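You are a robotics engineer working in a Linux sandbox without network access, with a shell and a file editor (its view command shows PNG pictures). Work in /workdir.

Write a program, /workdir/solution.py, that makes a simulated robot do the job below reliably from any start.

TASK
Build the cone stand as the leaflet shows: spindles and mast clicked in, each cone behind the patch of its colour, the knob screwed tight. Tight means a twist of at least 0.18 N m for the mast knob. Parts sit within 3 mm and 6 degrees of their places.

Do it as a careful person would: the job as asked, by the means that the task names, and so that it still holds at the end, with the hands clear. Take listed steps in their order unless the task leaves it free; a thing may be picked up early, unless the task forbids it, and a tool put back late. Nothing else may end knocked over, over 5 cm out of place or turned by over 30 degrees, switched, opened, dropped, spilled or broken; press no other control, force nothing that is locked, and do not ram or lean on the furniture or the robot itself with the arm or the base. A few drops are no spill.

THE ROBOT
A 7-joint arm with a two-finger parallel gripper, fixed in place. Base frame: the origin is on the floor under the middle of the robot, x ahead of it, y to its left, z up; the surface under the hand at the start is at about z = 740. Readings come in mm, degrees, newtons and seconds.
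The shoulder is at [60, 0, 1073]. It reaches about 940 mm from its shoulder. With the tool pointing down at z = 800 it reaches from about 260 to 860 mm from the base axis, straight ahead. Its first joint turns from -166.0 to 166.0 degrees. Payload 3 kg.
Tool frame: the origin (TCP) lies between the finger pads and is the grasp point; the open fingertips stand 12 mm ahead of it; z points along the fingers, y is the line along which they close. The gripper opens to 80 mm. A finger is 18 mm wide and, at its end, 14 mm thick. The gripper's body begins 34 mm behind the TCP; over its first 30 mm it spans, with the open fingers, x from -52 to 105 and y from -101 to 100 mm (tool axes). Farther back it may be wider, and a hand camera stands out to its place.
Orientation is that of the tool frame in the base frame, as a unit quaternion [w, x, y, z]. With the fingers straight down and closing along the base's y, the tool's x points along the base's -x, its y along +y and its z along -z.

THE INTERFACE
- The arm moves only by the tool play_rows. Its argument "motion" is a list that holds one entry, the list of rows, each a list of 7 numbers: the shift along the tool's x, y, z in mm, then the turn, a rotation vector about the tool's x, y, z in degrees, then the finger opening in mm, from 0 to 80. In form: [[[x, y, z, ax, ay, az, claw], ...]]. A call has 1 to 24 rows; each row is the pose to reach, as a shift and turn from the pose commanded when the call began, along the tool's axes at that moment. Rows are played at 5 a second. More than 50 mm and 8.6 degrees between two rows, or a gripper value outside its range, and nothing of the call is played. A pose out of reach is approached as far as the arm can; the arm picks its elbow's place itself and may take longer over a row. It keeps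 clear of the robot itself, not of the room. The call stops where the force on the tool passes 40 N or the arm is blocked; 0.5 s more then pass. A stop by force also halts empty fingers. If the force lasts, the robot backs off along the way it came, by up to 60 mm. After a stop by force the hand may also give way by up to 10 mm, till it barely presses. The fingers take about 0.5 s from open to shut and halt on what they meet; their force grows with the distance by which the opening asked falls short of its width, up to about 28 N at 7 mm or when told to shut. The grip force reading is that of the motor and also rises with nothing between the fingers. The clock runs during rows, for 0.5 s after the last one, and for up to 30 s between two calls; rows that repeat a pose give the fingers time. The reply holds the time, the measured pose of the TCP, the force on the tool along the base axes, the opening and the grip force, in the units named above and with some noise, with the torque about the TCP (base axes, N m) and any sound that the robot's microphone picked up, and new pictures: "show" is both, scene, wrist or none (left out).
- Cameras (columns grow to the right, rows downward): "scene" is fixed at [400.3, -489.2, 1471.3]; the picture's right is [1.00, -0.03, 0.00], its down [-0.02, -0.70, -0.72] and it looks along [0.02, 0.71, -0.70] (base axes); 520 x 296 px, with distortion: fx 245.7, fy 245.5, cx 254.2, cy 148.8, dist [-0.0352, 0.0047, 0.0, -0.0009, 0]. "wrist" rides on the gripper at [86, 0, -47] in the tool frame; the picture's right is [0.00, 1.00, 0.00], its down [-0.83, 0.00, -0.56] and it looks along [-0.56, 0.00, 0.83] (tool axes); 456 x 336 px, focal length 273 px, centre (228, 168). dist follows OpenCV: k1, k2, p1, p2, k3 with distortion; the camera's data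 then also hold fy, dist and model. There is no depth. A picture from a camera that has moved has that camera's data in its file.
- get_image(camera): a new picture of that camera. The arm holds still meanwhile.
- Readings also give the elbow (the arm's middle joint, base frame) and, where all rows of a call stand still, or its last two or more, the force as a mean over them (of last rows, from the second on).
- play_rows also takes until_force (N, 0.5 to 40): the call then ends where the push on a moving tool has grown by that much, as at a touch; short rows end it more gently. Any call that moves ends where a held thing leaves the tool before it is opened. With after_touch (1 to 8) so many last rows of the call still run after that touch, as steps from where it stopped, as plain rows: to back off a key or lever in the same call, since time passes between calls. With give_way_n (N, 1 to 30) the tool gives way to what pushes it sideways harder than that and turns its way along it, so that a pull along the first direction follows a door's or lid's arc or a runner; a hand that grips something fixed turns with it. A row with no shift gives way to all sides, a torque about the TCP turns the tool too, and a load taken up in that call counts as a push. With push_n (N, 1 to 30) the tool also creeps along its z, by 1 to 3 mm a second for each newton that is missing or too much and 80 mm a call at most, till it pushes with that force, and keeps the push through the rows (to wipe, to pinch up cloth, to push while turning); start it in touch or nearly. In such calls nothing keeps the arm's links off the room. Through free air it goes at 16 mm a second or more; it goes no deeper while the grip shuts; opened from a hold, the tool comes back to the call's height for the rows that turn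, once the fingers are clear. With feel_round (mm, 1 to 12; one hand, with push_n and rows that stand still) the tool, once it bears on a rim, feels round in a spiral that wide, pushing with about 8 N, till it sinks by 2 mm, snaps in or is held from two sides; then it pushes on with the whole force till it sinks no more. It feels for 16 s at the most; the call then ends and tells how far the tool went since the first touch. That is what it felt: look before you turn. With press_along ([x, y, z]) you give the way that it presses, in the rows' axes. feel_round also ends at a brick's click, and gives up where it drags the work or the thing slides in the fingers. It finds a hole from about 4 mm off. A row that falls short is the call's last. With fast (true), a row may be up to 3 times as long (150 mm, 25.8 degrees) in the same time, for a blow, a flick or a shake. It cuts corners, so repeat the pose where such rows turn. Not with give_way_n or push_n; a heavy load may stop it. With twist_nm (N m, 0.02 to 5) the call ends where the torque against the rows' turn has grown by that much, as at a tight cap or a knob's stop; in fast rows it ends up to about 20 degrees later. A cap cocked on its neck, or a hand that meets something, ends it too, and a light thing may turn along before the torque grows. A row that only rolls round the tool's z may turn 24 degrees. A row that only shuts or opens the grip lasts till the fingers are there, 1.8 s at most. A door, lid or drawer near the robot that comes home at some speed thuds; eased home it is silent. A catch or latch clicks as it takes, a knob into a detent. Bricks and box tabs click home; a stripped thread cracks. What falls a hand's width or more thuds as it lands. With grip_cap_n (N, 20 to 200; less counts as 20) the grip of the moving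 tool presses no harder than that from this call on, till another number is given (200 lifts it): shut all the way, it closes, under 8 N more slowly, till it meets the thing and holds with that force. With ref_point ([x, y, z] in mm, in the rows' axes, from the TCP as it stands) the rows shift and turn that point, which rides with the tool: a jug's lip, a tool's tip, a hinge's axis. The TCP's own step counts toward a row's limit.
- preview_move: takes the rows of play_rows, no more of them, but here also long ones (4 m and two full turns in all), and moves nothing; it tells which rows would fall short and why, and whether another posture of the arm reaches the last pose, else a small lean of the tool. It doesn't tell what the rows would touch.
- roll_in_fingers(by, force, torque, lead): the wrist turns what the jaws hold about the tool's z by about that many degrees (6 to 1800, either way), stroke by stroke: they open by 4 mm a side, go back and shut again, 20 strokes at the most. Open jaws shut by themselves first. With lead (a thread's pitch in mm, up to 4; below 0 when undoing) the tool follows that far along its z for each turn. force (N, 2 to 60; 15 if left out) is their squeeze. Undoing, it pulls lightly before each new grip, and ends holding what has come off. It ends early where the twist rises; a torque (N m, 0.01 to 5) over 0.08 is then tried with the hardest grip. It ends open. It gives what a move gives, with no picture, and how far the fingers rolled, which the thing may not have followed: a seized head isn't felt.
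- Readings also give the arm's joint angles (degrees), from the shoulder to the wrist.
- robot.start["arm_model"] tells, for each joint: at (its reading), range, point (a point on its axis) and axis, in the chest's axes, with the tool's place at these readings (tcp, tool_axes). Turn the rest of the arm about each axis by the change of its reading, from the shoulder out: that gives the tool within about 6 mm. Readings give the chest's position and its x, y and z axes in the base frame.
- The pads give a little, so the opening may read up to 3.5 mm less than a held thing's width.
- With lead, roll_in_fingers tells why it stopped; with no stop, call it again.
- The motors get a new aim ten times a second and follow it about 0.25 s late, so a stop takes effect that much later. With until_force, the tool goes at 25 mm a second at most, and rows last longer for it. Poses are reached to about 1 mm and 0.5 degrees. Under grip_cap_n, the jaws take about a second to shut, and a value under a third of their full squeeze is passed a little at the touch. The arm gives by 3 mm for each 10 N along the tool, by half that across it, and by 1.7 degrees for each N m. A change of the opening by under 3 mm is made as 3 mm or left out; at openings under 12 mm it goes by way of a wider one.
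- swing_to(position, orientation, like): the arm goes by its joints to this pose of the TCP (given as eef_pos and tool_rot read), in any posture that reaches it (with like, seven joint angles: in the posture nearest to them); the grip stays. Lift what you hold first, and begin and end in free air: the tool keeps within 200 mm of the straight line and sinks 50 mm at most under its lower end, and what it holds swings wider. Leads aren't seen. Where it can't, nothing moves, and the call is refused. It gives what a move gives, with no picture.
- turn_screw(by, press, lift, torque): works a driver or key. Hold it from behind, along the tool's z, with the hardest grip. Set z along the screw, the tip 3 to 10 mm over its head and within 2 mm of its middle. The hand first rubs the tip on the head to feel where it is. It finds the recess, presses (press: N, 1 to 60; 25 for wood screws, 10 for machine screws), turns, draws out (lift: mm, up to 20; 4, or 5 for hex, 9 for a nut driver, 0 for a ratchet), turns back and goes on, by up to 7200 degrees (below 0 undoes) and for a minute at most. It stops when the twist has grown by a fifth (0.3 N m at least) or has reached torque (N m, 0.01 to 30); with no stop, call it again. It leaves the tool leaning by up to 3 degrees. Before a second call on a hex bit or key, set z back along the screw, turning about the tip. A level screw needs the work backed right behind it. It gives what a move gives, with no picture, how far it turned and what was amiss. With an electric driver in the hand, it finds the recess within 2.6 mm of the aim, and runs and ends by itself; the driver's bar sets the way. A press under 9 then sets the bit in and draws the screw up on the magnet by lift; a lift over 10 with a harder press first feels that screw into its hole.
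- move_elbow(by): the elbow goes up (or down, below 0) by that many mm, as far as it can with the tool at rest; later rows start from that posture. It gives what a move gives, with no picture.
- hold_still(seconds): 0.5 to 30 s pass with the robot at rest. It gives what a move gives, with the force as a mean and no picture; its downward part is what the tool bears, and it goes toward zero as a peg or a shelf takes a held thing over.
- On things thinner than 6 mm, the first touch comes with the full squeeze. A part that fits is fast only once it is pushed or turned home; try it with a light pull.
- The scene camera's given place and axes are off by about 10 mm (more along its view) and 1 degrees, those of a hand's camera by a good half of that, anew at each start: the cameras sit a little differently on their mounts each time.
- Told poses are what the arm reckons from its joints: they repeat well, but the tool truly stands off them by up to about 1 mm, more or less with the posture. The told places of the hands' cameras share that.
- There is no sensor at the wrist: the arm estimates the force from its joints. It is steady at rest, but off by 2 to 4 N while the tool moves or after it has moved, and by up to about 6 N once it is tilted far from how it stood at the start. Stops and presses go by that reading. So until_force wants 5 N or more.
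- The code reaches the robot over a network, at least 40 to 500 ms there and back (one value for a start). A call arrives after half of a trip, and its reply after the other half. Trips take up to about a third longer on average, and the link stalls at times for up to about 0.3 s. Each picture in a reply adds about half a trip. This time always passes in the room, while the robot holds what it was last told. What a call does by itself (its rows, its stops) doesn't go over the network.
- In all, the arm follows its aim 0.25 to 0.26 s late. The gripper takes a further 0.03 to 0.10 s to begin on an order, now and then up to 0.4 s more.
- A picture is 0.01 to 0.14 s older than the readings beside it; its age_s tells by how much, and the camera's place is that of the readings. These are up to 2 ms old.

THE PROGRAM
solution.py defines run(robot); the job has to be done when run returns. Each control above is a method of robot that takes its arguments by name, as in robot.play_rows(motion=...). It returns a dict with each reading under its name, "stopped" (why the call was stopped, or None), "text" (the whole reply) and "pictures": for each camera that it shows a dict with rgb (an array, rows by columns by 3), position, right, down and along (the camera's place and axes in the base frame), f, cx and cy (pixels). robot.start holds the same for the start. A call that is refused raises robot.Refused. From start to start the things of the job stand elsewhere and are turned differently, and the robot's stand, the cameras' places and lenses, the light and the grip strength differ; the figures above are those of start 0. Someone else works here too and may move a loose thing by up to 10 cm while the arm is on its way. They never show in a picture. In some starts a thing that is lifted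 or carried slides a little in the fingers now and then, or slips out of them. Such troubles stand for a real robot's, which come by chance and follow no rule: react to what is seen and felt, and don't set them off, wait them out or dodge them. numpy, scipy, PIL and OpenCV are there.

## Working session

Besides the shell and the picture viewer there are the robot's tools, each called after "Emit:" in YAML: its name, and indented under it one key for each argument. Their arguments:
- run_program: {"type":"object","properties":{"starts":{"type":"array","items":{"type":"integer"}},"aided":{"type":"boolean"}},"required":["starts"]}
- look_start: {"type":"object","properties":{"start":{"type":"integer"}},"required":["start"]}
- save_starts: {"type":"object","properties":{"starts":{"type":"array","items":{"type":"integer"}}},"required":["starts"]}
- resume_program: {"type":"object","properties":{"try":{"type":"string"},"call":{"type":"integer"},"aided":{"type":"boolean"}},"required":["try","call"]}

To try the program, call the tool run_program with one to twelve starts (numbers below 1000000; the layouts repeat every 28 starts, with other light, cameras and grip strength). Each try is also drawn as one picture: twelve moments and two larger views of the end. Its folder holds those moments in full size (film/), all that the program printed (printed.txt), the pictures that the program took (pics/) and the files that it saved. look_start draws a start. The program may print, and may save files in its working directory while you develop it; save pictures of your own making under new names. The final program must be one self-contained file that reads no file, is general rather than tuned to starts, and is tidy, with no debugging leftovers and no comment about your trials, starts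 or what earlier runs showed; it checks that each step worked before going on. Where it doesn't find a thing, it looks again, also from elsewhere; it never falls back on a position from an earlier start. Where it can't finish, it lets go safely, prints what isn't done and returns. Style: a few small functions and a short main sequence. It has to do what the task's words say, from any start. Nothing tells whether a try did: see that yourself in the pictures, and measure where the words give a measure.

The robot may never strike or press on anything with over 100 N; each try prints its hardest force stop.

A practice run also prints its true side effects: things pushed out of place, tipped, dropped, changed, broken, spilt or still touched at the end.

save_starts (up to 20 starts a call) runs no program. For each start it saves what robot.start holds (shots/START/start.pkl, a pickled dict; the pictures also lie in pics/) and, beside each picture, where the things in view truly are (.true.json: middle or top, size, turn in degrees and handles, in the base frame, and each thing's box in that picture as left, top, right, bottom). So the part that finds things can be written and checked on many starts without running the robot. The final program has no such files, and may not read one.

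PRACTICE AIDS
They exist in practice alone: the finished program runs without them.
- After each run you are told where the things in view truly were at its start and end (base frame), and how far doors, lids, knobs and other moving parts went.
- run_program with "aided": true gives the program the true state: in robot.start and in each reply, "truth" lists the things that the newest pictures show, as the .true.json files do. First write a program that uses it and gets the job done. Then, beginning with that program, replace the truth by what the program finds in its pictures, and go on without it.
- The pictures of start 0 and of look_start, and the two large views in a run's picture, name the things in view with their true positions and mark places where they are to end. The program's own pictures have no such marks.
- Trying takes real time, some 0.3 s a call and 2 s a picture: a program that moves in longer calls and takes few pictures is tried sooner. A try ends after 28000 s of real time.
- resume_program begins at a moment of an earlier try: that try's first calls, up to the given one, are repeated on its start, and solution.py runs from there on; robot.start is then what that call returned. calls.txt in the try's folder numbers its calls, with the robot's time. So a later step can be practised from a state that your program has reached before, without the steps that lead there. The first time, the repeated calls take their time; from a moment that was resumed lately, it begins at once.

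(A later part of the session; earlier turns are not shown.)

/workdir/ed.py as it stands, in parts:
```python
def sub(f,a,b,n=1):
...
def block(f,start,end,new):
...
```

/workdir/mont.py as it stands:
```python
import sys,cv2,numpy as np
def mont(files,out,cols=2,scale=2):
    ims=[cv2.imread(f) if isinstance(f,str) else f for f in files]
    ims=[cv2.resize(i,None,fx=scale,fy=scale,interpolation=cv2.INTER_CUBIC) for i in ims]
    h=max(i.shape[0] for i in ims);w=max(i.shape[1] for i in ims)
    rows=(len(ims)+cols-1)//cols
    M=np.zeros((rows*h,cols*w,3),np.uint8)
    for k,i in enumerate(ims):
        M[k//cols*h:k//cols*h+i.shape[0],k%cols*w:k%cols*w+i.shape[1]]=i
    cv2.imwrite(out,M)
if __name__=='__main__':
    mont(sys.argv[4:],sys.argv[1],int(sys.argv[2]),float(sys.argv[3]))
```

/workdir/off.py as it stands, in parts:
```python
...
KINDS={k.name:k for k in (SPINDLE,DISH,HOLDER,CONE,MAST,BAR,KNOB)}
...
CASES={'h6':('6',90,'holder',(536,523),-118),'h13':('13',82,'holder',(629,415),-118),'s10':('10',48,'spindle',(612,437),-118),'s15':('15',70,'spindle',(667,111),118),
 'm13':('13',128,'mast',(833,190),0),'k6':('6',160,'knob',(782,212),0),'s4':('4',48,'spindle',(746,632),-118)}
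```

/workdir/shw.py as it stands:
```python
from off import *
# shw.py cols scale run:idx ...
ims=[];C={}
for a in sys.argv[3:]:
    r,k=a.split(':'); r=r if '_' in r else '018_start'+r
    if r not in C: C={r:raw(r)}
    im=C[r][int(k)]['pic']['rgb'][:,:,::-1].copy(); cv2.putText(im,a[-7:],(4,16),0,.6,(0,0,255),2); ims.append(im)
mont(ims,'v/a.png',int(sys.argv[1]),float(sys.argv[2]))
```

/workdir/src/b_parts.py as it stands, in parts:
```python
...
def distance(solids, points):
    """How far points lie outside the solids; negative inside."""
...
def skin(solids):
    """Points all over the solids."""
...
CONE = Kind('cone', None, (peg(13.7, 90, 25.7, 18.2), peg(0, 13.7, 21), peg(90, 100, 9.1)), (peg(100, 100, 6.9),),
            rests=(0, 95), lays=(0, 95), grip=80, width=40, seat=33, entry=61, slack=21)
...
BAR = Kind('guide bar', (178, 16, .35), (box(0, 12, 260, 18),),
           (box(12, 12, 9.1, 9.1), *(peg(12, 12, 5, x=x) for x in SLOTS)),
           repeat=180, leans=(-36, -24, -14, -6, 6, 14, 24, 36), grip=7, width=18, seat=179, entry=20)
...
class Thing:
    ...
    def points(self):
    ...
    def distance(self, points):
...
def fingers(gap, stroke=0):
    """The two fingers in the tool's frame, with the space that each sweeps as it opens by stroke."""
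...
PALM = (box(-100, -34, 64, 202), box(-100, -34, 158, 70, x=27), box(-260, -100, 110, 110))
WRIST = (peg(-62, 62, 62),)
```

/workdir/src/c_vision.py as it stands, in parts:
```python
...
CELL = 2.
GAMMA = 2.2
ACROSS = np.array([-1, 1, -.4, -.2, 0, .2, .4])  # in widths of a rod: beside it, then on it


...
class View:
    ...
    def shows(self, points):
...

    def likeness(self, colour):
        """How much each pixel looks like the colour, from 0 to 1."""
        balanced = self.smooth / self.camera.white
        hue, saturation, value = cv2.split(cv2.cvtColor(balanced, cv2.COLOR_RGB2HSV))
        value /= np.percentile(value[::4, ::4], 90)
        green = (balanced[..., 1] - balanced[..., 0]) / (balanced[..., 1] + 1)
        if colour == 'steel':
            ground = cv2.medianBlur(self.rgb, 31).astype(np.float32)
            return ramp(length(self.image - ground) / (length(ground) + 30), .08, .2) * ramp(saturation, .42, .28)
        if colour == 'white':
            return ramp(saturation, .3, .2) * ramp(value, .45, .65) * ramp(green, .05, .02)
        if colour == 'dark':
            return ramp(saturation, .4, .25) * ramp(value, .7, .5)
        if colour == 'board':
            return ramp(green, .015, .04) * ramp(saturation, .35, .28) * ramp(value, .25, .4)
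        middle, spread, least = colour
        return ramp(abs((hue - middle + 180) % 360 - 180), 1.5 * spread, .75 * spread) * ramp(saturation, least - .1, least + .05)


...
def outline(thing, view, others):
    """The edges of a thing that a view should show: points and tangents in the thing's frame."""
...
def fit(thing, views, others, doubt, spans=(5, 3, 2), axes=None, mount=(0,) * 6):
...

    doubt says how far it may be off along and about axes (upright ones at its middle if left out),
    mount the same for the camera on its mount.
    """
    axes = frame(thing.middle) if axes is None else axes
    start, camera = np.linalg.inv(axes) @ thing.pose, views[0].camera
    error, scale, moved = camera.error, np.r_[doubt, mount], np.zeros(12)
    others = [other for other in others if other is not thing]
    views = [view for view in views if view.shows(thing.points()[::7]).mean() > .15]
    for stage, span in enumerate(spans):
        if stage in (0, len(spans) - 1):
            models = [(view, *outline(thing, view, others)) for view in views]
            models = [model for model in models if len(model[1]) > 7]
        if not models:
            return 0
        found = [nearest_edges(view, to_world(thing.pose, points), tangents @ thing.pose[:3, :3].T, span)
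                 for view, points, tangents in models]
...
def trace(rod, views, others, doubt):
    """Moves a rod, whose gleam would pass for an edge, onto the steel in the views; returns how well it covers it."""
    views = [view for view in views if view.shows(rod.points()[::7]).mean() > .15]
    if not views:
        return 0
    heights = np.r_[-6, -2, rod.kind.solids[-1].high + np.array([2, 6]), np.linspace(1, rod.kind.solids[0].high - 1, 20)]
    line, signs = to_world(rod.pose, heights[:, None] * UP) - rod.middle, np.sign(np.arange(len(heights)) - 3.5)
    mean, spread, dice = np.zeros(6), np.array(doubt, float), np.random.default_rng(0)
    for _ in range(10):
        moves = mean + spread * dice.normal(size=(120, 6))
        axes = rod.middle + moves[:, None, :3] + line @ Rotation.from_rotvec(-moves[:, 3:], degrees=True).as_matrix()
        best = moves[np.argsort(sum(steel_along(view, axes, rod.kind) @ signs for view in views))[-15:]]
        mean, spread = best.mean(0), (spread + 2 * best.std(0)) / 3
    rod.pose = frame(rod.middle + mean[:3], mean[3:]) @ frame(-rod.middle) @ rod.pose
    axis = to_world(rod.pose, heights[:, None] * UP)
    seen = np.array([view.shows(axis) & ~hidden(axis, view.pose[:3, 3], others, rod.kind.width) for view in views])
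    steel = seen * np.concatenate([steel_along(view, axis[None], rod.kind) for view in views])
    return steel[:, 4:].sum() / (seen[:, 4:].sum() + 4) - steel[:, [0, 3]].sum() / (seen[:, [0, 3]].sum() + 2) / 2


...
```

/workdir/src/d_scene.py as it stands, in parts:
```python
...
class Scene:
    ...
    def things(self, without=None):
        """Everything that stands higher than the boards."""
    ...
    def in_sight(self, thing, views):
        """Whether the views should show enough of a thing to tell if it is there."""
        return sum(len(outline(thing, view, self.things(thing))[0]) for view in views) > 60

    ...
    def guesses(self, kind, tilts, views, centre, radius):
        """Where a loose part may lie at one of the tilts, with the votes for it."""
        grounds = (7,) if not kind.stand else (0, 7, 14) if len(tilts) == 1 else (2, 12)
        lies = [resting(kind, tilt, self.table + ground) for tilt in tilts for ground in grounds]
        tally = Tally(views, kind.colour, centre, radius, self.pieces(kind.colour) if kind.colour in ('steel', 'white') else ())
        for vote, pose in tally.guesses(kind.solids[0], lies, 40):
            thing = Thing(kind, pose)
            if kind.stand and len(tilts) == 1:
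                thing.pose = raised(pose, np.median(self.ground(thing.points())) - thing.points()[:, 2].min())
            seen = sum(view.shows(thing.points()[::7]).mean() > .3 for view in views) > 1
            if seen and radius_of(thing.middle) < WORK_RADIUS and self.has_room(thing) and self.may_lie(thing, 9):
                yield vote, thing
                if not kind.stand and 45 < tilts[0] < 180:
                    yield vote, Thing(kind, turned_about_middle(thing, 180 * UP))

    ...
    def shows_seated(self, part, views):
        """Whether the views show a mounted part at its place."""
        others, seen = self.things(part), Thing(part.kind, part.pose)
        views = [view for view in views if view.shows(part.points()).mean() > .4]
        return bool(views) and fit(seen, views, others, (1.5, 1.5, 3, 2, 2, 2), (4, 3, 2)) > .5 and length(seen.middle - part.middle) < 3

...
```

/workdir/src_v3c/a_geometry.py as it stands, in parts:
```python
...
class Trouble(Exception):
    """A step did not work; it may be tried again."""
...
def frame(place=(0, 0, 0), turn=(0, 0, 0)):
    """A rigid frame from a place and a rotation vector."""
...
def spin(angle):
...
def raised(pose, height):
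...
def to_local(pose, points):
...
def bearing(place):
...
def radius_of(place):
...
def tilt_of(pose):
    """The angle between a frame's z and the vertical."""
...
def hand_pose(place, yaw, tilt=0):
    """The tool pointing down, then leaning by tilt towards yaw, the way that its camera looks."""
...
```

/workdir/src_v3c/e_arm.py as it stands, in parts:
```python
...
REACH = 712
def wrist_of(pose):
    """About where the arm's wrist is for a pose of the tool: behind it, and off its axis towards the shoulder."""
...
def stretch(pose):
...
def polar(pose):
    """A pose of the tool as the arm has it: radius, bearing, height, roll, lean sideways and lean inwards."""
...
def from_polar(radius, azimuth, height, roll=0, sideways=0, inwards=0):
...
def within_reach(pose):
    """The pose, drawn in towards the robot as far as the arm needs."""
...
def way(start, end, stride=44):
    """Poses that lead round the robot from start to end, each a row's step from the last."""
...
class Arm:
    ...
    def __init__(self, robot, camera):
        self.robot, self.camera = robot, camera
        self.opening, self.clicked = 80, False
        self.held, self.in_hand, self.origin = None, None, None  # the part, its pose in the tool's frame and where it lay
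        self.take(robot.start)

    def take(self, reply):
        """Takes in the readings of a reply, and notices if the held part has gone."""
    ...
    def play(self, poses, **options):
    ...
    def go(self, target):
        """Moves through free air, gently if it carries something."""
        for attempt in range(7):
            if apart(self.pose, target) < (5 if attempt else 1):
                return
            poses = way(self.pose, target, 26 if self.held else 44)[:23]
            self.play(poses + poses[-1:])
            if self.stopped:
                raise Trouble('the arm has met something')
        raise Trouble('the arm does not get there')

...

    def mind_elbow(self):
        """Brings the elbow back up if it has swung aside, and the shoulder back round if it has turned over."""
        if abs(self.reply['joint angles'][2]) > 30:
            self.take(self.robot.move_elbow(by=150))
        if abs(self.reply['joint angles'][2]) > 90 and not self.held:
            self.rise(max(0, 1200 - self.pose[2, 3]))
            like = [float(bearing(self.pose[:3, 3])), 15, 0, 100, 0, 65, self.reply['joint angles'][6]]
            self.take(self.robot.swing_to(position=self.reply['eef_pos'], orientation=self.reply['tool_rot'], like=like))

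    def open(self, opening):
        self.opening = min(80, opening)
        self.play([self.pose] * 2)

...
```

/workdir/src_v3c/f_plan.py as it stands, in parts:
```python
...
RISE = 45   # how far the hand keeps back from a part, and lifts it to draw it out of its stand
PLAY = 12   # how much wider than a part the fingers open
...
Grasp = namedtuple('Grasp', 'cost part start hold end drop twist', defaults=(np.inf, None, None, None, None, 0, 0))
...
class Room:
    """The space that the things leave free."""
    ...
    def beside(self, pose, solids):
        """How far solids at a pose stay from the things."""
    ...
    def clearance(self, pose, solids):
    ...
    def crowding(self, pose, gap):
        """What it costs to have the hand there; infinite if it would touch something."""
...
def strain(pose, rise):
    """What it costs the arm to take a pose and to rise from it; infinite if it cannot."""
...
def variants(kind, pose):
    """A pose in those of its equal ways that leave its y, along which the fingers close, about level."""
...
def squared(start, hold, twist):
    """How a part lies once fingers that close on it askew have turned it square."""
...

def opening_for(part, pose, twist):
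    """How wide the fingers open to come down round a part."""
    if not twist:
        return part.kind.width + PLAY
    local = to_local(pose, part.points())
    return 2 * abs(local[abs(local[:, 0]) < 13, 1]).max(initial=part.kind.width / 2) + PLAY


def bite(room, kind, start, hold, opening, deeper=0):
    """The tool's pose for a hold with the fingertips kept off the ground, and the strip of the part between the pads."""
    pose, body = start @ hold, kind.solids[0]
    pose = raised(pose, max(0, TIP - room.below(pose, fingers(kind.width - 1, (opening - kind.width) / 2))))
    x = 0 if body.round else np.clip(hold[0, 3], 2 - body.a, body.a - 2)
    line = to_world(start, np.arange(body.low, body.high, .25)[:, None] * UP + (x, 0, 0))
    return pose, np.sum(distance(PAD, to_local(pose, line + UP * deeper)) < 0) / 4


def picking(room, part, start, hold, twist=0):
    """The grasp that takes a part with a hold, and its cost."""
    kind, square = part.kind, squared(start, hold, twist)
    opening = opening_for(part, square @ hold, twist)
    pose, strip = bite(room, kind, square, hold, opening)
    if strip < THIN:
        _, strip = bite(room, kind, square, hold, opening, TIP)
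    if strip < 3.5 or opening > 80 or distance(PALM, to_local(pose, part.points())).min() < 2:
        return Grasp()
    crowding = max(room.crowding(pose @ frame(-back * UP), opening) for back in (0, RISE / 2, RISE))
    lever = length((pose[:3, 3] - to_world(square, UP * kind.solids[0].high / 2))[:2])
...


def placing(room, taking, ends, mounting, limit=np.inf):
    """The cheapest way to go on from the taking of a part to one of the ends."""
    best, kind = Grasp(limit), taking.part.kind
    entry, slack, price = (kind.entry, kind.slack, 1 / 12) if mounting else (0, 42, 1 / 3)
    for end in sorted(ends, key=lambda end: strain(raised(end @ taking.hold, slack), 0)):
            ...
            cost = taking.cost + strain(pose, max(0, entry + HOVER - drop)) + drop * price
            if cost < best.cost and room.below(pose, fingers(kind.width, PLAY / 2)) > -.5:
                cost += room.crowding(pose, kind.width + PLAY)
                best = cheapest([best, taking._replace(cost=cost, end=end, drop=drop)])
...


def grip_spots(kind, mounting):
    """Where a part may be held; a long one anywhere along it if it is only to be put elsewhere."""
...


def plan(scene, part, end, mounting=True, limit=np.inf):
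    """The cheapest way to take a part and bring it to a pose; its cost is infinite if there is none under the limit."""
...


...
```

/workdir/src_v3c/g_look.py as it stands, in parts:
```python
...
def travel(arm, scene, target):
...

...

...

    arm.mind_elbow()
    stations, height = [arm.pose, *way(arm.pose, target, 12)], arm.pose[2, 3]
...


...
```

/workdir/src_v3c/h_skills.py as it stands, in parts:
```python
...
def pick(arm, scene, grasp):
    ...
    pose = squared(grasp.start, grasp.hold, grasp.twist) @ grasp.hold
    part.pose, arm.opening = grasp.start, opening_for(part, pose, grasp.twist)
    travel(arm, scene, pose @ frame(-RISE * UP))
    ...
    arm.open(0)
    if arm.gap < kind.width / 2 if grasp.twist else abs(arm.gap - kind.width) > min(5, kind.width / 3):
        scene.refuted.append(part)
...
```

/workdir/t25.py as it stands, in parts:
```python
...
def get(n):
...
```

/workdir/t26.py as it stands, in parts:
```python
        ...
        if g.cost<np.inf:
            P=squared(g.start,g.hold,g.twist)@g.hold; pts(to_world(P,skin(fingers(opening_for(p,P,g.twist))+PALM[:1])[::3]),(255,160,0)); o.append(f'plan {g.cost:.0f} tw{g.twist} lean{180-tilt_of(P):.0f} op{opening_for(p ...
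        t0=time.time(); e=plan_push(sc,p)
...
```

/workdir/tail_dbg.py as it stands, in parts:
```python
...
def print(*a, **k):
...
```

```bash
cd /workdir && cp -r src src_v3d && python3 - <<'E'
from ed import *
block('e_arm.py','    def mind_elbow(self):','    def open(self, opening):','''    def tend_posture(self):
        """Brings the elbow back up if it has swung aside, and unwinds the arm if shoulder or wrist has turned over."""
        if 30 < abs(self.reply['joint angles'][2]) < 90:
            self.take(self.robot.move_elbow(by=150))
        _, _, shoulder, _, forearm, wrist, _ = self.reply['joint angles']
        if self.cramped or abs(shoulder) > 90 or abs(forearm) > 90 and wrist < 0:
            self.unwind()

    def unwind(self):
        """Swings the arm back into its usual posture, high above the table."""
        self.play(way(self.pose, within_reach(raised(self.pose, max(0, 1100 - self.pose[2, 3]))), 26)[:24])
        azimuth, self.cramped = float(bearing(self.pose[:3, 3])), False
        for radius, height in ((600, 1150), (500, 1250), (700, 1200)) if self.pose[2, 3] > 1000 else ():
            pose = from_polar(radius, azimuth, height, 45)
            turn = np.roll(Rotation.from_matrix(pose[:3, :3]).as_quat(), 1)
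            with suppress(self.robot.Refused):
                return self.take(self.robot.swing_to(position=pose[:3, 3].tolist(), orientation=turn.tolist(),
                                                     like=[azimuth, 10, 0, 100, 0, 70, -45]))

''')
sub('e_arm.py',"self.opening, self.clicked = 80, False","self.opening, self.clicked, self.cramped = 80, False, False")
sub('e_arm.py',"        raise Trouble('the arm does not get there')","        self.cramped = True\n        raise Trouble('the arm does not get there')")
sub('g_look.py','arm.mind_elbow()','arm.tend_posture()')
sub('c_vision.py','''    def likeness(self, colour):''','''    def share(self, thing):
        """How much of a thing lies in the free part of the picture."""
        return self.shows(thing.points()[::7]).mean()

    def likeness(self, colour):''')
sub('c_vision.py',"if view.shows(thing.points()[::7]).mean() > .15]","if view.share(thing) > GLIMPSE]")
sub('c_vision.py',"if view.shows(rod.points()[::7]).mean() > .15]","if view.share(rod) > GLIMPSE]")
sub('c_vision.py',"GAMMA = 2.2\n","GAMMA = 2.2\nGLIMPSE = .15  # a view that shows less of a thing is of no use in measuring it\n")
sub('d_scene.py',"return sum(len(outline(thing, view, self.things(thing))[0]) for view in views) > 60","views = [view for view in views if view.share(thing) > GLIMPSE]\n        return sum(len(outline(thing, view, self.things(thing))[0]) for view in views) > 60")
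sub('d_scene.py',"view.shows(thing.points()[::7]).mean() > .3","view.share(thing) > .3")
sub('d_scene.py',"view.shows(part.points()).mean() > .4","view.share(part) > .4")
s=open('tail_dbg.py').read().replace('mind_elbow','tend_posture'); open('tail_dbg.py','w').write(s)
E
grep -n "stay put" -B22 runs/020_start2/ev.txt | cut -c1-200 | head -60; cat t25.py
```

```text
67-[254]   hand #65 q0.00/0.00 n1 [ 0.  0.  0.  0.  0. -0.] gap 6.6 true[ 1.1  1.  -4.1] T80
68-[257]   hand #66 q0.00/0.00 n1 [ 0.  0.  0.  0.  0. -0.] gap 6.6 
69-[258]   elbow [-10.0, 38.7, 42.6, 70.6, -25.3, 80.2, -88.0] [10.8, 32.2, 10.6, 71.7, -5.7, 76.8, -97.3]
70-[261]   hand #67 q0.00/0.00 n1 [ 0.  0.  0.  0.  0. -0.] gap 6.6 true[-1.4  0.  -4.1] T80
71-[261]   confirm base #67 q0.89 [-0.2 -0.  -0. ] [0. 0. 0.] true[-0.5 -0.1 -0.7] T0
72-[265]   hand #68 q0.00/0.00 n1 [ 0.  0.  0.  0.  0. -0.] gap 6.6 true[ 3.2 -2.3 -2. ] T5
73-[265]   confirm base #68 q0.00 [0. 0. 0.] [0. 0. 0.] true[-0.5 -0.1 -0.7] T0
74-[271]   hand #69 q0.00/0.00 n1 [ 0.  0.  0.  0.  0. -0.] gap 6.6 true[ 0.4 -0.3 -7.2] T76
75-[273]   hand #70 q0.00/0.00 n1 [ 0.  0.  0.  0.  0. -0.] gap 6.6 true[ 0.2  0.9 -7.2] T76
76-[275]   hand #71 q0.00/0.00 n1 [ 0.  0.  0.  0.  0. -0.] gap 6.6 
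77-[276]   elbow [-9.2, 37.9, 40.9, 71.3, -24.2, 79.4, -88.0] [-5.5, 36.1, 34.8, 71.5, -20.1, 78.4, -89.9]
78-[278]   hand #72 q0.00/0.00 n1 [ 0.  0.  0.  0.  0. -0.] gap 6.6 true[-0.1  0.3 -7. ] T75
79-[278]   confirm base #72 q0.89 [-0.1  0.   0. ] [ 0.  0. -0.] true[-0.4 -0.1 -0.7] T0
80-[279]   elbow [-12.3, 39.7, 46.1, 71.1, -27.6, 80.2, -166.8] [2.9, 33.3, 21.8, 72.0, -11.9, 76.8, -174.2]
81-[283]   hand #73 q0.00/0.00 n1 [ 0.  0.  0.  0.  0. -0.] gap 6.6 true[ 5.7 -4.1 -0.9] T10
82-[283]   confirm base #73 q0.00 [0. 0. 0.] [0. 0. 0.] true[-0.4 -0.1 -0.7] T0
83-[289]   hand #74 q0.00/0.00 n1 [ 0.  0.  0.  0.  0. -0.] gap 6.6 true[ 0.1 -0.8 -6.7] T75
84-[291]   hand #75 q0.00/0.00 n1 [ 0.  0.  0.  0.  0. -0.] gap 6.6 true[ 0.9  0.4 -6.4] T75
85-[293]   hand #76 q0.00/0.00 n1 [ 0.  0.  0.  0.  0. -0.] gap 6.6 
86-[294]   elbow [-8.7, 37.5, 40.0, 71.4, -23.3, 79.1, -88.9] [-5.3, 35.8, 34.4, 71.7, -19.6, 78.2, -90.6]
87-[296]   hand #77 q0.00/0.00 n1 [ 0.  0.  0.  0.  0. -0.] gap 6.6 true[-1.  -0.4 -7.4] T75
88-[296]   confirm base #77 q0.88 [ 0.2  0.  -0.2] [0. 0. 0.] true[-0.6 -0.2 -0.5] T0
89:[296] ## Setback: the spindle does not stay put in the hand.
--
131-[420]   hand #108 q0.00/0.00 n1 [0. 0. 0. 0. 0. 0.] gap 6.4 true[-2.2 -0.5 -0.9] T85
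132-[420]   confirm base #108 q0.89 [ 0.   0.1 -0.2] [ 0.  0. -0.] true[-0.5 -0.2 -0.6] T0
133-[421]   elbow [-7.5, 36.9, 38.2, 71.5, -22.6, 78.9, -168.7] [-1.6, 34.4, 28.8, 72.0, -16.6, 77.6, -171.5]
134-[425]   hand #109 q0.00/0.00 n1 [0. 0. 0. 0. 0. 0.] gap 6.6 true[-0.1 -0.6 -2.4] T0
135-[425]   confirm base #109 q0.00 [0. 0. 0.] [0. 0. 0.] true[-0.5 -0.2 -0.6] T0
136-[431]   hand #110 q0.00/0.00 n1 [0. 0. 0. 0. 0. 0.] gap 6.6 true[ 0.9 -1.9 -0.7] T85
137-[433]   hand #111 q0.00/0.00 n1 [0. 0. 0. 0. 0. 0.] gap 6.6 true[ 2.1  0.9 -0.4] T85
138-[434]   elbow [-5.7, 36.3, 35.2, 71.3, -20.3, 78.8, -10.0] [-0.3, 34.2, 26.7, 71.7, -14.9, 77.7, -12.5]
139-[436]   hand #112 q0.00/0.00 n1 [0. 0. 0. 0. 0. 0.] gap 6.6 true[-1.2  2.1 -0.8] T85
140-[437]   elbow [-7.3, 36.6, 37.6, 71.7, -21.9, 78.6, -89.3] [-1.3, 34.3, 28.1, 72.0, -15.9, 77.3, -92.2]
141-[439]   hand #113 q0.00/0.00 n1 [0. 0. 0. 0. 0. 0.] gap 6.6 true[-2.1 -0.5 -0.5] T85
142-[439]   confirm base #113 q0.89 [0.2 0.1 0. ] [ 0.  0. -0.] true[-0.6 -0.3 -0.6] T0
143-[440]   elbow [-8.8, 37.2, 39.9, 71.9, -23.2, 78.6, -168.9] [-1.8, 34.3, 28.8, 72.2, -16.1, 77.2, -172.2]
144-[444]   hand #114 q0.00/0.00 n1 [0. 0. 0. 0. 0. 0.] gap 6.6 true[ 0.4 -0.8 -2.8] T0
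145-[444]   confirm base #114 q0.00 [0. 0. 0.] [0. 0. 0.] true[-0.6 -0.3 -0.6] T0
146-[450]   hand #115 q0.00/0.00 n1 [0. 0. 0. 0. 0. 0.] gap 6.6 true[ 1.4 -1.1 -1.2] T85
147-[453]   hand #116 q0.00/0.00 n1 [0. 0. 0. 0. 0. 0.] gap 6.6 true[ 1.8  1.5 -0.3] T85
148-[454]   elbow [-6.5, 36.4, 36.3, 71.6, -20.9, 78.5, -9.9] [-1.2, 34.3, 28.1, 72.0, -16.1, 77.4, -12.3]
149-[457]   hand #117 q0.00/0.00 n1 [0. 0. 0. 0. 0. 0.] gap 6.6 true[-0.6  2.3 -1.1] T85
150-[458]   elbow [-8.2, 37.1, 39.1, 71.6, -22.6, 78.8, -89.1] [-0.8, 34.0, 27.3, 72.3, -15.5, 76.9, -92.9]
151-[461]   hand #118 q0.00/0.00 n1 [0. 0. 0. 0. 0. 0.] gap 6.6 true[-2.4 -0.7 -0.5] T85
152-[461]   confirm base #118 q0.88 [-0. -0.  0.] [0. 0. 0.] true[-0.6 -0.2 -0.6] T0
153:[461] ## Setback: the spindle does not stay put in the hand.
from off import *
import pickle,os
if not os.path.exists('cases.pkl'):
    D={}
    for n,c in CASES.items():
        sc,p=case(*c[:4]); pk=lambda t:(t.kind.name,t.kind.colour,[tuple(s) for s in t.kind.solids],t.pose,t.in_stand)
        D[n]=dict(base=sc.base.pose,boards=[pk(t) for t in sc.boards],fixed=[pk(t) for t in sc.fixed],part=pk(p),x=c[4])
    pickle.dump(D,open('cases.pkl','wb'))
def get(n):
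    d=pickle.load(open('cases.pkl','rb'))[n]; sc=Scene(); sc.base=Thing(BASE,d['base']); sc.table=d['base'][2,3]; sc.boards=[thing_of(t) for t in d['boards']]
    sc.fixed=[proper(thing_of(t)) for t in d['fixed']]; p=proper(thing_of(d['part'])); sc.loose=[p]; return sc,p,sc.base.pose@frame((d['x'],0,p.kind.seat))
if __name__=='__main__':
  for n in sys.argv[1:] or CASES:
    sc,p,seat=get(n); kind=p.kind; room=Room(sc,p); print('==',n,p.middle,f'T{tilt_of(p.pose):.0f} r{radius_of(p.middle):.0f}',sorted([(round(float(t.distance(p.points()).min())),t.kind.name) for t in sc.things(p)+sc.boards])[:4])
    best=[]
    for z in np.linspace(8,kind.grip,5):
      for st in variants(kind,p.pose):
        for tilt in range(-180,180,5):
            hold=hand_pose((0,0,z),0,tilt); pose=st@hold
            if 180-tilt_of(pose)>65: continue
            pose,strip=bite(room,kind,st,hold); g=kind.width+PLAY
            c=[room.clearance(pose,PALM)-2,room.clearance(frame(wrist_of(pose)),WRIST)-2,room.beside(pose,fingers(g)),strip-2,(REACH-stretch(raised(pose,RISE)))/3]
            best.append((min(c),z,180-tilt_of(pose),np.round(c,1),picking(room,p,st,hold),polar(pose)[3]))
    for b in sorted(best,key=lambda b:-b[0])[:2]: print(f'   z{b[1]:.0f} lean{b[2]:.0f} palm/wrist/fing/strip/reach',b[3],f'cost {b[4]:.1f} roll {b[5]:.0f}')
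```

```bash
cd /workdir && for r in 020_start6 020_start9 020_start15 020_start12; do echo "== $r"; ./evq.sh $r 150 | grep -n -E "cone|CONE|mast|MAST|GAVE|PUSH" | cut -c1-170 | tail -22; done
```

```text
== 020_start6
14:[586] ## the mast is not where it was.
15:[599] find mast #99 [] MISSING
16:[635] find mast #111 ['[779.1 382.3 751.3] T94 ']
17:[646] close mast #115 q0.84 [779.9 382. 751.3] T94
18:[646] ## no mast can be brought to its place.
19:[659] find mast #119 ['[780.2 382.1 751. ] T93 ']
20:[669] close mast #123 q0.82 [779.6 382.3 750.7] T94
21:[669] ## no mast can be brought to its place.
22:[684] find mast #127 ['[780.4 382.2 750.8] T93 ']
23:[694] close mast #131 q0.78 [796.5 373.8 752.7] T86
24:[708] find mast #135 [] MISSING
25:[799] find mast #163 ['[427.9 103.5 832.8] T0 ']
26:[811] close mast #167 q0.05 [428.3 107.8 832.9] T0
27:[846] find mast #179 ['[779.7 381.3 751.9] T94 ']
28:[857] close mast #183 q0.78 [797. 373.6 752.5] T86
29:[1026] ## GAVE UP [('mast', 0)]
30:[1028] ## Stopped: too many setbacks. Not done: mast, guide bar, knob
== 020_start9
17:[367] PUSH ASIDE ## [268.1 341.8 763. ] [212.1 397.6 763. ] [400.2 58.7 763. -13.6 -0. -0. ]
22:[407] PUSH ASIDE ## [263.1 346.9 763. ] [207. 402.5 763. ] [401.9 59.7 763. 45.6 0. -0. ]
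25:[433] PUSH ASIDE ## [249.8 393.9 763. ] [225.9 369.8 763. ] [437.2 64.3 763. 40.9 0. -0. ]
28:[461] PUSH ASIDE ## [264.1 345.8 763. ] [208.1 401.5 763. ] [401.5 59.5 763. 45.7 0. -0. ]
31:[489] ## GAVE UP [('spindle', -118)]
44:[791] ## the cone is not where it was.
45:[803] find cone #207 ['[758.7 3.5 799. ] T0 true[ 0.3 -1.5 -1. ] T0']
47:[891] ## the cone is not where it was.
48:[903] find cone #223 ['[730. 185.2 765.9] T87 true[-0. -1.2 0.1] T89']
49:[914] close cone #227 q0.63 [729.7 185. 768.1] T88
50:[914] ## no cone can be brought to its place.
51:[930] find cone #231 [] MISSING
52:[969] find cone #243 ['[729.4 185.3 766.9] T88 true[ 0.6 -1.3 -0.9] T89']
53:[978] close cone #247 q0.62 [729.5 185.3 767.4] T88
54:[978] ## no cone can be brought to its place.
55:[992] find cone #251 [] MISSING
56:[1328] ## GAVE UP [('cone', -48)]
== 020_start15
32:[562] PUSH ASIDE ## [ 721.8 -192.9 763.2] [ 662.2 -141.1 763.2] [689.3 -16.2 763.2 65.2 0. -0. ]
35:[592] PUSH ASIDE ## [ 745. -213.1 762.2] [ 662.9 -141.3 762.2] [717.4 -17.3 762.2 66.1 13.7 -6.1]
38:[620] ## GAVE UP [('spindle', 118)]
42:[824] ## the cone is not where it was.
43:[837] find cone #204 ['[693. 55.7 783. ] T64 true[-0. 0.3 -2. ] T63']
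44:[848] close cone #208 q0.71 [693.2 55.6 782.8] T64
45:[869] ## no cone can be brought to its place.
46:[881] find cone #215 [] MISSING
47:[914] find cone #227 [] MISSING
48:[948] ## no cone can be brought to its place.
49:[1131] find cone #295 ['[693.2 55.9 782. ] T63 true[-0.2 0.1 -1. ] T63']
50:[1141] close cone #299 q0.71 [693.1 55.8 782.7] T64
51:[1154] find cone #303 ['[693.1 55.7 782.1] T64 true[-0.1 0.3 -1.1] T63']
52:[1165] close cone #307 q0.71 [693.1 55.8 782.6] T64
53:[1341] ## GAVE UP [('cone', -48)]
55:[1357] ## the mast is not where it was.
56:[1372] find mast #368 ['[741.1 124.3 761.5] T90 ']
57:[1382] close mast #372 q0.85 [741.5 124. 761.3] T90
58:[1382] MAST at[741.5 124. 761.3] T90>90 c23.2 lean0/0 r743/131>511/105 d6 tw0
59:[1410] find mast #379 ['[435.4 325.9 755.3] T90 ']
60:[1421] close mast #383 q0.79 [434.1 327.3 755.2] T90
61:[1421] MAST at[434.1 327.3 755.2] T90>0 c12.3 lean10/80 r495/88>596/-56 d0 tw0
== 020_start12
9:[835] ## GAVE UP [('dish', -118)]
14:[995] ## the cone is not where it was.
15:[1007] find cone #257 ['[716.6 23.8 771.4] T92 true[ 1.4 1.2 -2.4] T95']
16:[1007] find cone #257 ['[783.4 42.8 798.7] T0 true[-0.4 2.2 -0.7] T0']
17:[1019] close cone #261 q0.63 [718.1 23. 769.6] T92
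18:[1019] ## no cone can be brought to its place.
19:[1033] find cone #265 [] MISSING
20:[1068] find cone #277 ['[718.6 22.7 770.6] T95 true[-0.6 2.3 -1.6] T95']
21:[1078] close cone #281 q0.61 [718.4 22.8 770.8] T95
22:[1078] PUSH ASIDE ## [773.6 -25.4 765.3] [720. 9.5 765.3] [714.1 -2. 765.3 -91. 45. -0.8]
23:[1094] find cone #285 ['[675.1 61.5 765.6] T89 true[-0.1 1.5 -0.6] T89']
24:[1106] close cone #289 q0.64 [675.3 61.3 766.6] T88
25:[1106] CONE at[675.3 61.3 766.6] T88>0 c18.2 lean2/90 r637/129>522/-55 d21 tw0
27:[1176] ## the mast is not where it was.
28:[1189] find mast #307 [] MISSING
29:[1223] find mast #319 ['[601.5 131.4 846.8] T0 ']
30:[1233] close mast #323 q0.85 [601.6 131.2 846.8] T0
```

```bash
cd /workdir && python3 shw.py 4 1 020_start6:112 020_start6:114 020_start9:224 020_start9:226 020_start15:205 020_start15:207 020_start12:258 020_start12:260
```

```text
(no output)
```

View /workdir/v/a.png

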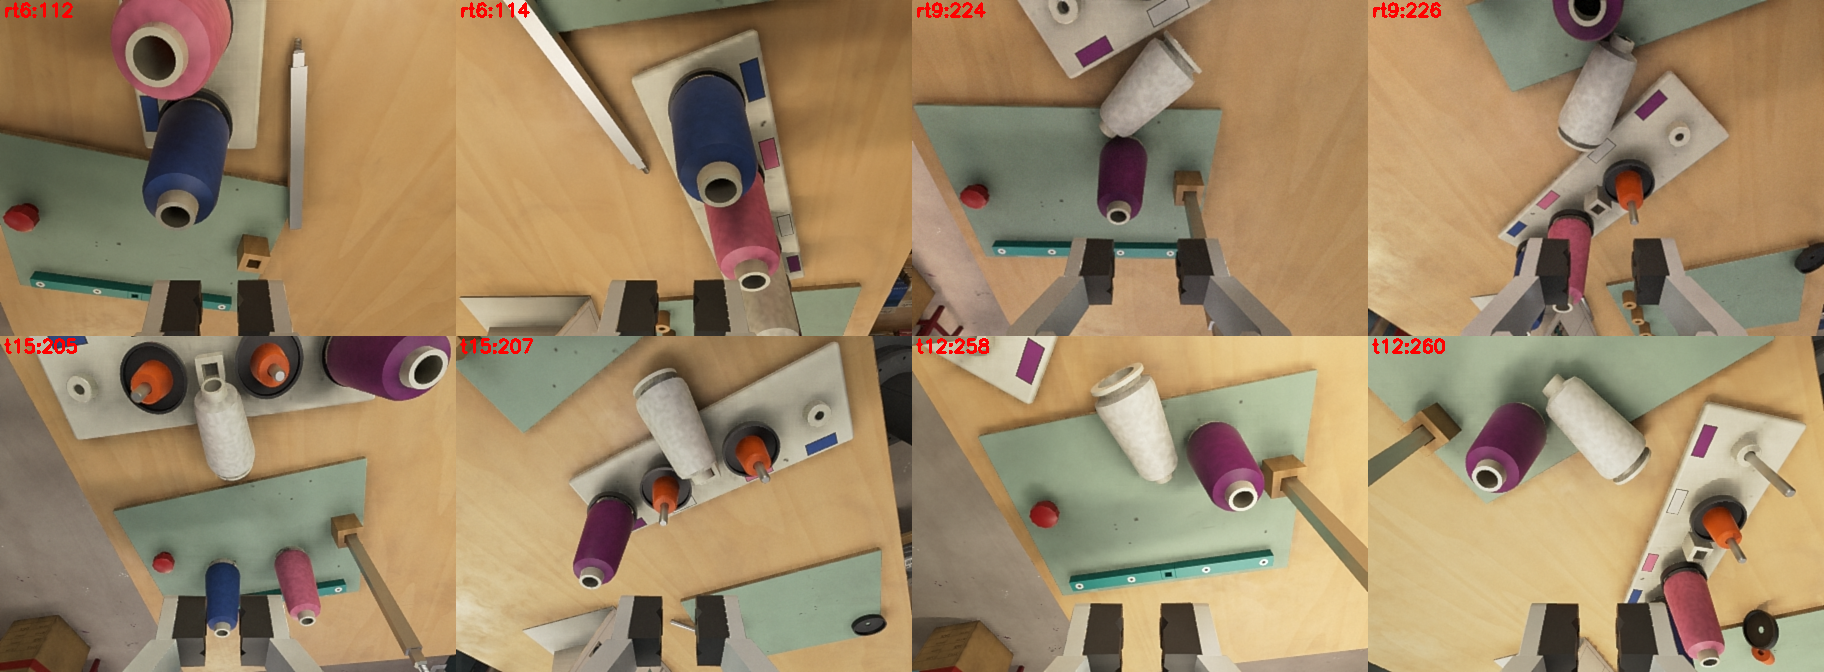

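```bash
cd /workdir && python3 - <<'E'
s=open('off.py').read()
s+='''
CASES.update({'m6':('020_start6',116,'mast',(780,382),0),'c9':('020_start9',227,'cone',(730,185),-48),'c15':('020_start15',208,'cone',(693,56),-48),'c12':('020_start12',261,'cone',(718,23),-48)})
CASES['m6']=('020_start6',115,'mast',(780,382),0)
'''
open('off.py','w').write(s)
E
rm cases.pkl; cat > t50.py <<'E'
from t25 import *
for n in sys.argv[1:]:
    sc,p,seat=get(n); kind=p.kind; room=Room(sc,p); print('==',n,p.middle,f'T{tilt_of(p.pose):.0f} r{radius_of(p.middle):.0f}',sorted([(round(float(t.distance(p.points()).min())),t.kind.name) for t in sc.things(p)+sc.boards])[:4])
    for z in np.linspace(12,kind.grip,5):
      best=[]
      for st in variants(kind,p.pose):
       for twist in (0,-20,20,-40,40):
        for tilt in range(-180,180,10):
            hold=hand_pose((0,0,z),0,tilt); sq=squared(st,hold,twist); pose=sq@hold
            if 180-tilt_of(pose)>65: continue
            g=opening_for(p,pose,twist) if twist or kind.name!='cone' else 2*np.interp(z,(13.7,90),(25.7,18.2))+2+PLAY
            pose,strip=bite(room,kind,sq,hold,g)
            c=[room.clearance(pose,PALM)-2,room.clearance(frame(wrist_of(pose)),WRIST)-2,room.beside(pose,fingers(g)),strip-2,(REACH-stretch(raised(pose,RISE)))/3, 30 if strain(pose,0)<np.inf else -9, 80-g]
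            best.append((min(c),twist,180-tilt_of(pose),np.round(c,1),polar(pose)[3]))
      for b in sorted(best,key=lambda b:-b[0])[:1]: print(f'   z{z:.0f} tw{b[1]:.0f} lean{b[2]:.0f} palm/wrist/fing/strip/reach/strain/gap',b[3],f'roll {b[4]:.0f}')
E
OMP_NUM_THREADS=1 python3 t50.py m6 c9 c15 c12
```

```text
== m6 [779.07 382.27 751.34] T94 r814 [(0, 'board'), (23, 'base'), (31, 'mast'), (46, 'dish')]
   z12 tw0 lean24 palm/wrist/fing/strip/reach/strain/gap [11.6  1.  16.3 15.2 -8.4 -9.  56. ] roll 131
   z48 tw0 lean24 palm/wrist/fing/strip/reach/strain/gap [-3.6  2.  30.   8.2 -1.6 -9.  56. ] roll 129
   z84 tw20 lean4 palm/wrist/fing/strip/reach/strain/gap [-3.5 21.8 30.  15.  -5.  -9.  45.8] roll 146
   z119 tw40 lean4 palm/wrist/fing/strip/reach/strain/gap [-6.7 28.  27.  -2.   3.4 30.  30. ] roll 164
   z155 tw-40 lean44 palm/wrist/fing/strip/reach/strain/gap [-10.7  10.1   6.2  -2.   -8.1  -9.   21.4] roll 83
== c9 [730.02 185.2  765.89] T87 r695 [(0, 'board'), (4, 'base'), (6, 'cone'), (25, 'dish')]
   z12 tw20 lean7 palm/wrist/fing/strip/reach/strain/gap [ 4.1 28.  18.5  4.2 30.3 30.   9.1] roll -87
   z29 tw20 lean7 palm/wrist/fing/strip/reach/strain/gap [ 1.4 28.  18.3 15.2 31.7 30.   9.4] roll -86
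   z46 tw20 lean7 palm/wrist/fing/strip/reach/strain/gap [-3.4 28.  15.3 15.2 33.  30.   5.9] roll -85
   z63 tw-20 lean13 palm/wrist/fing/strip/reach/strain/gap [-7.8 28.   0.4 15.2 26.2 30.  10.9] roll 57
   z80 tw0 lean43 palm/wrist/fing/strip/reach/strain/gap [-6.9 15.4 -2.5 16.8 20.  30.  27.6] roll 78
== c15 [693.04  55.66 783.  ] T64 r635 [(1, 'base'), (7, 'dish'), (10, 'dish'), (19, 'holder')]
   z12 tw0 lean4 palm/wrist/fing/strip/reach/strain/gap [13.1 28.  30.   6.2 49.1 30.  14.6] roll 134
   z29 tw0 lean36 palm/wrist/fing/strip/reach/strain/gap [18.6 28.  21.  15.2 17.1 30.  17.6] roll -47
   z46 tw0 lean26 palm/wrist/fing/strip/reach/strain/gap [ 7.7 28.   7.8 15.  30.6 30.  20.9] roll 132
   z63 tw0 lean46 palm/wrist/fing/strip/reach/strain/gap [ 8.7 28.  -0.3 16.  16.1 30.  24.3] roll -49
   z80 tw0 lean46 palm/wrist/fing/strip/reach/strain/gap [ 1.5 28.  -0.8 16.  20.2 30.  27.6] roll -50
== c12 [716.65  23.83 771.45] T92 r657 [(0, 'board'), (10, 'cone'), (40, 'base'), (77, 'dish')]
   z12 tw20 lean12 palm/wrist/fing/strip/reach/strain/gap [ 8.2 28.  30.   5.  42.7 30.   9.2] roll -17
   z29 tw0 lean38 palm/wrist/fing/strip/reach/strain/gap [ 3.3 10.3 20.2 17.8 77.  30.  17.6] roll 144
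   z46 tw0 lean38 palm/wrist/fing/strip/reach/strain/gap [ 1.8  8.5  7.7 17.8 72.7 30.  20.9] roll 144
   z63 tw0 lean38 palm/wrist/fing/strip/reach/strain/gap [-2.2  6.7 -2.5 17.8 68.5 30.  24.3] roll 145
   z80 tw0 lean38 palm/wrist/fing/strip/reach/strain/gap [-7.5  4.9 -6.6 16.8 64.1 30.  27.6] roll 146
```

```bash
cd /workdir && python3 - <<'E'
from ed import *
block('f_plan.py','def opening_for(','def bite(','''def girth(kind, hold):
    """How far a part reaches to both sides between the fingers."""
    local = to_local(hold, skin(kind.solids))
    return 2 * abs(local[(abs(local[:, 0]) < 13) & (local[:, 2] < 13), 1]).max(initial=kind.width / 2)


def opening_for(part, pose):
    """How wide the fingers open to come down round a part."""
    return girth(part.kind, np.linalg.inv(part.pose) @ pose) + PLAY


''')
sub('f_plan.py',"opening = opening_for(part, square @ hold, twist)","opening = opening_for(part, square @ hold)")
sub('f_plan.py',"""    best, kind = Grasp(limit), taking.part.kind
""","""    best, kind, width = Grasp(limit), taking.part.kind, girth(taking.part.kind, taking.hold)
""")
sub('f_plan.py',"fingers(kind.width, PLAY / 2)","fingers(width, PLAY / 2)")
sub('f_plan.py',"room.crowding(pose, kind.width + PLAY)","room.crowding(pose, width + PLAY)")
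block('f_plan.py','def grip_spots(','def plan(','''def grip_spots(part, mounting):
    """Where a part may be held: a fallen cone anywhere along it, a long part too if it is only to be put elsewhere."""
    kind = part.kind
    if kind.name == CONE.name and tilt_of(part.pose) > 20:
        return [(0, 0, z) for z in (kind.grip, 60, 40, 24)]
    if mounting or not kind.leans:
        return [(0, 0, kind.grip)]
    if kind is BAR:
        return [(x, 0, kind.grip) for x in (-100, -50, 0, 50, 100)]
    return [(0, 0, z) for z in np.linspace(12, kind.grip, 5)]


''')
sub('f_plan.py',"grip_spots(kind, ","grip_spots(part, ",0)
sub('h_skills.py',"opening_for(part, pose, grasp.twist)","opening_for(part, pose)")
sub('h_skills.py',"    if arm.gap < kind.width / 2 if grasp.twist else abs(arm.gap - kind.width) > min(5, kind.width / 3):",
"""    least, most = kind.width - min(5, kind.width / 3), girth(kind, grasp.hold) + min(5, kind.width / 3)
    if arm.gap < least or arm.gap > most and not grasp.twist:""")
s=open('t26.py').read().replace('opening_for(p,P,g.twist)','opening_for(p,P)').replace("o.append(f'plan {g.cost:.0f}","o.append(f'plan {g.cost:.0f} z{g.hold[2,3]:.0f}"); open('t26.py','w').write(s)
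E
cat > t51.py <<'E'
from off import *
for k in KINDS.values():
    print(k.name,k.width,[round(girth(k,spin(s)@hand_pose((0,0,k.grip),0,t)),1) for s in (0,) for t in (0,20,45,90,135,180,-45,-90)])
E
python3 t51.py; OMP_NUM_THREADS=1 python3 t26.py
```

```text
spindle 8 [np.float64(8.0), np.float64(8.0), np.float64(8.0), np.float64(8.0), np.float64(8.0), np.float64(8.0), np.float64(8.0), np.float64(8.0)]
dish 56 [np.float64(56.0), np.float64(56.0), np.float64(56.0), np.float64(56.0), np.float64(56.0), np.float64(56.0), np.float64(56.0), np.float64(56.0)]
holder 25 [np.float64(25.8), np.float64(25.8), np.float64(26.8), np.float64(25.8), np.float64(26.8), np.float64(29.0), np.float64(26.8), np.float64(25.8)]
cone 40 [np.float64(40.1), np.float64(41.0), np.float64(41.0), np.float64(40.1), np.float64(41.2), np.float64(51.2), np.float64(41.0), np.float64(40.1)]
mast 12 [np.float64(12.1), np.float64(12.1), np.float64(12.1), np.float64(12.1), np.float64(12.1), np.float64(12.1), np.float64(12.1), np.float64(12.1)]
guide bar 18 [np.float64(18.0), np.float64(18.0), np.float64(18.0), np.float64(18.0), np.float64(18.0), np.float64(18.0), np.float64(18.0), np.float64(18.0)]
knob 29 [np.float64(29.0), np.float64(29.0), np.float64(29.0), np.float64(29.0), np.float64(29.0), np.float64(29.0), np.float64(29.0), np.float64(29.0)]
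h6 ['push [19. -2.] lean15 roll93 (12s)', 'plan 7 z25 tw-40 lean4 op66 T96 (12s)']
h13 ['NO PUSH']
s10 ['plan 9 z68 tw55 lean0 op59 T90 (74s)']
s15 ['plan 20 z68 tw20 lean50 op24 T90 (60s)']
m13 ['NO PUSH']
k6 ['NO PUSH']
s4 ['NO PUSH']
m6 ['NO PUSH']
c9 ['plan 8 z40 tw20 lean7 op74 T95 (23s)']
c15 ['plan 16 z40 tw0 lean11 op61 T0 (2s)']
c12 ['plan 21 z24 tw0 lean3 op63 T95 (81s)']
```

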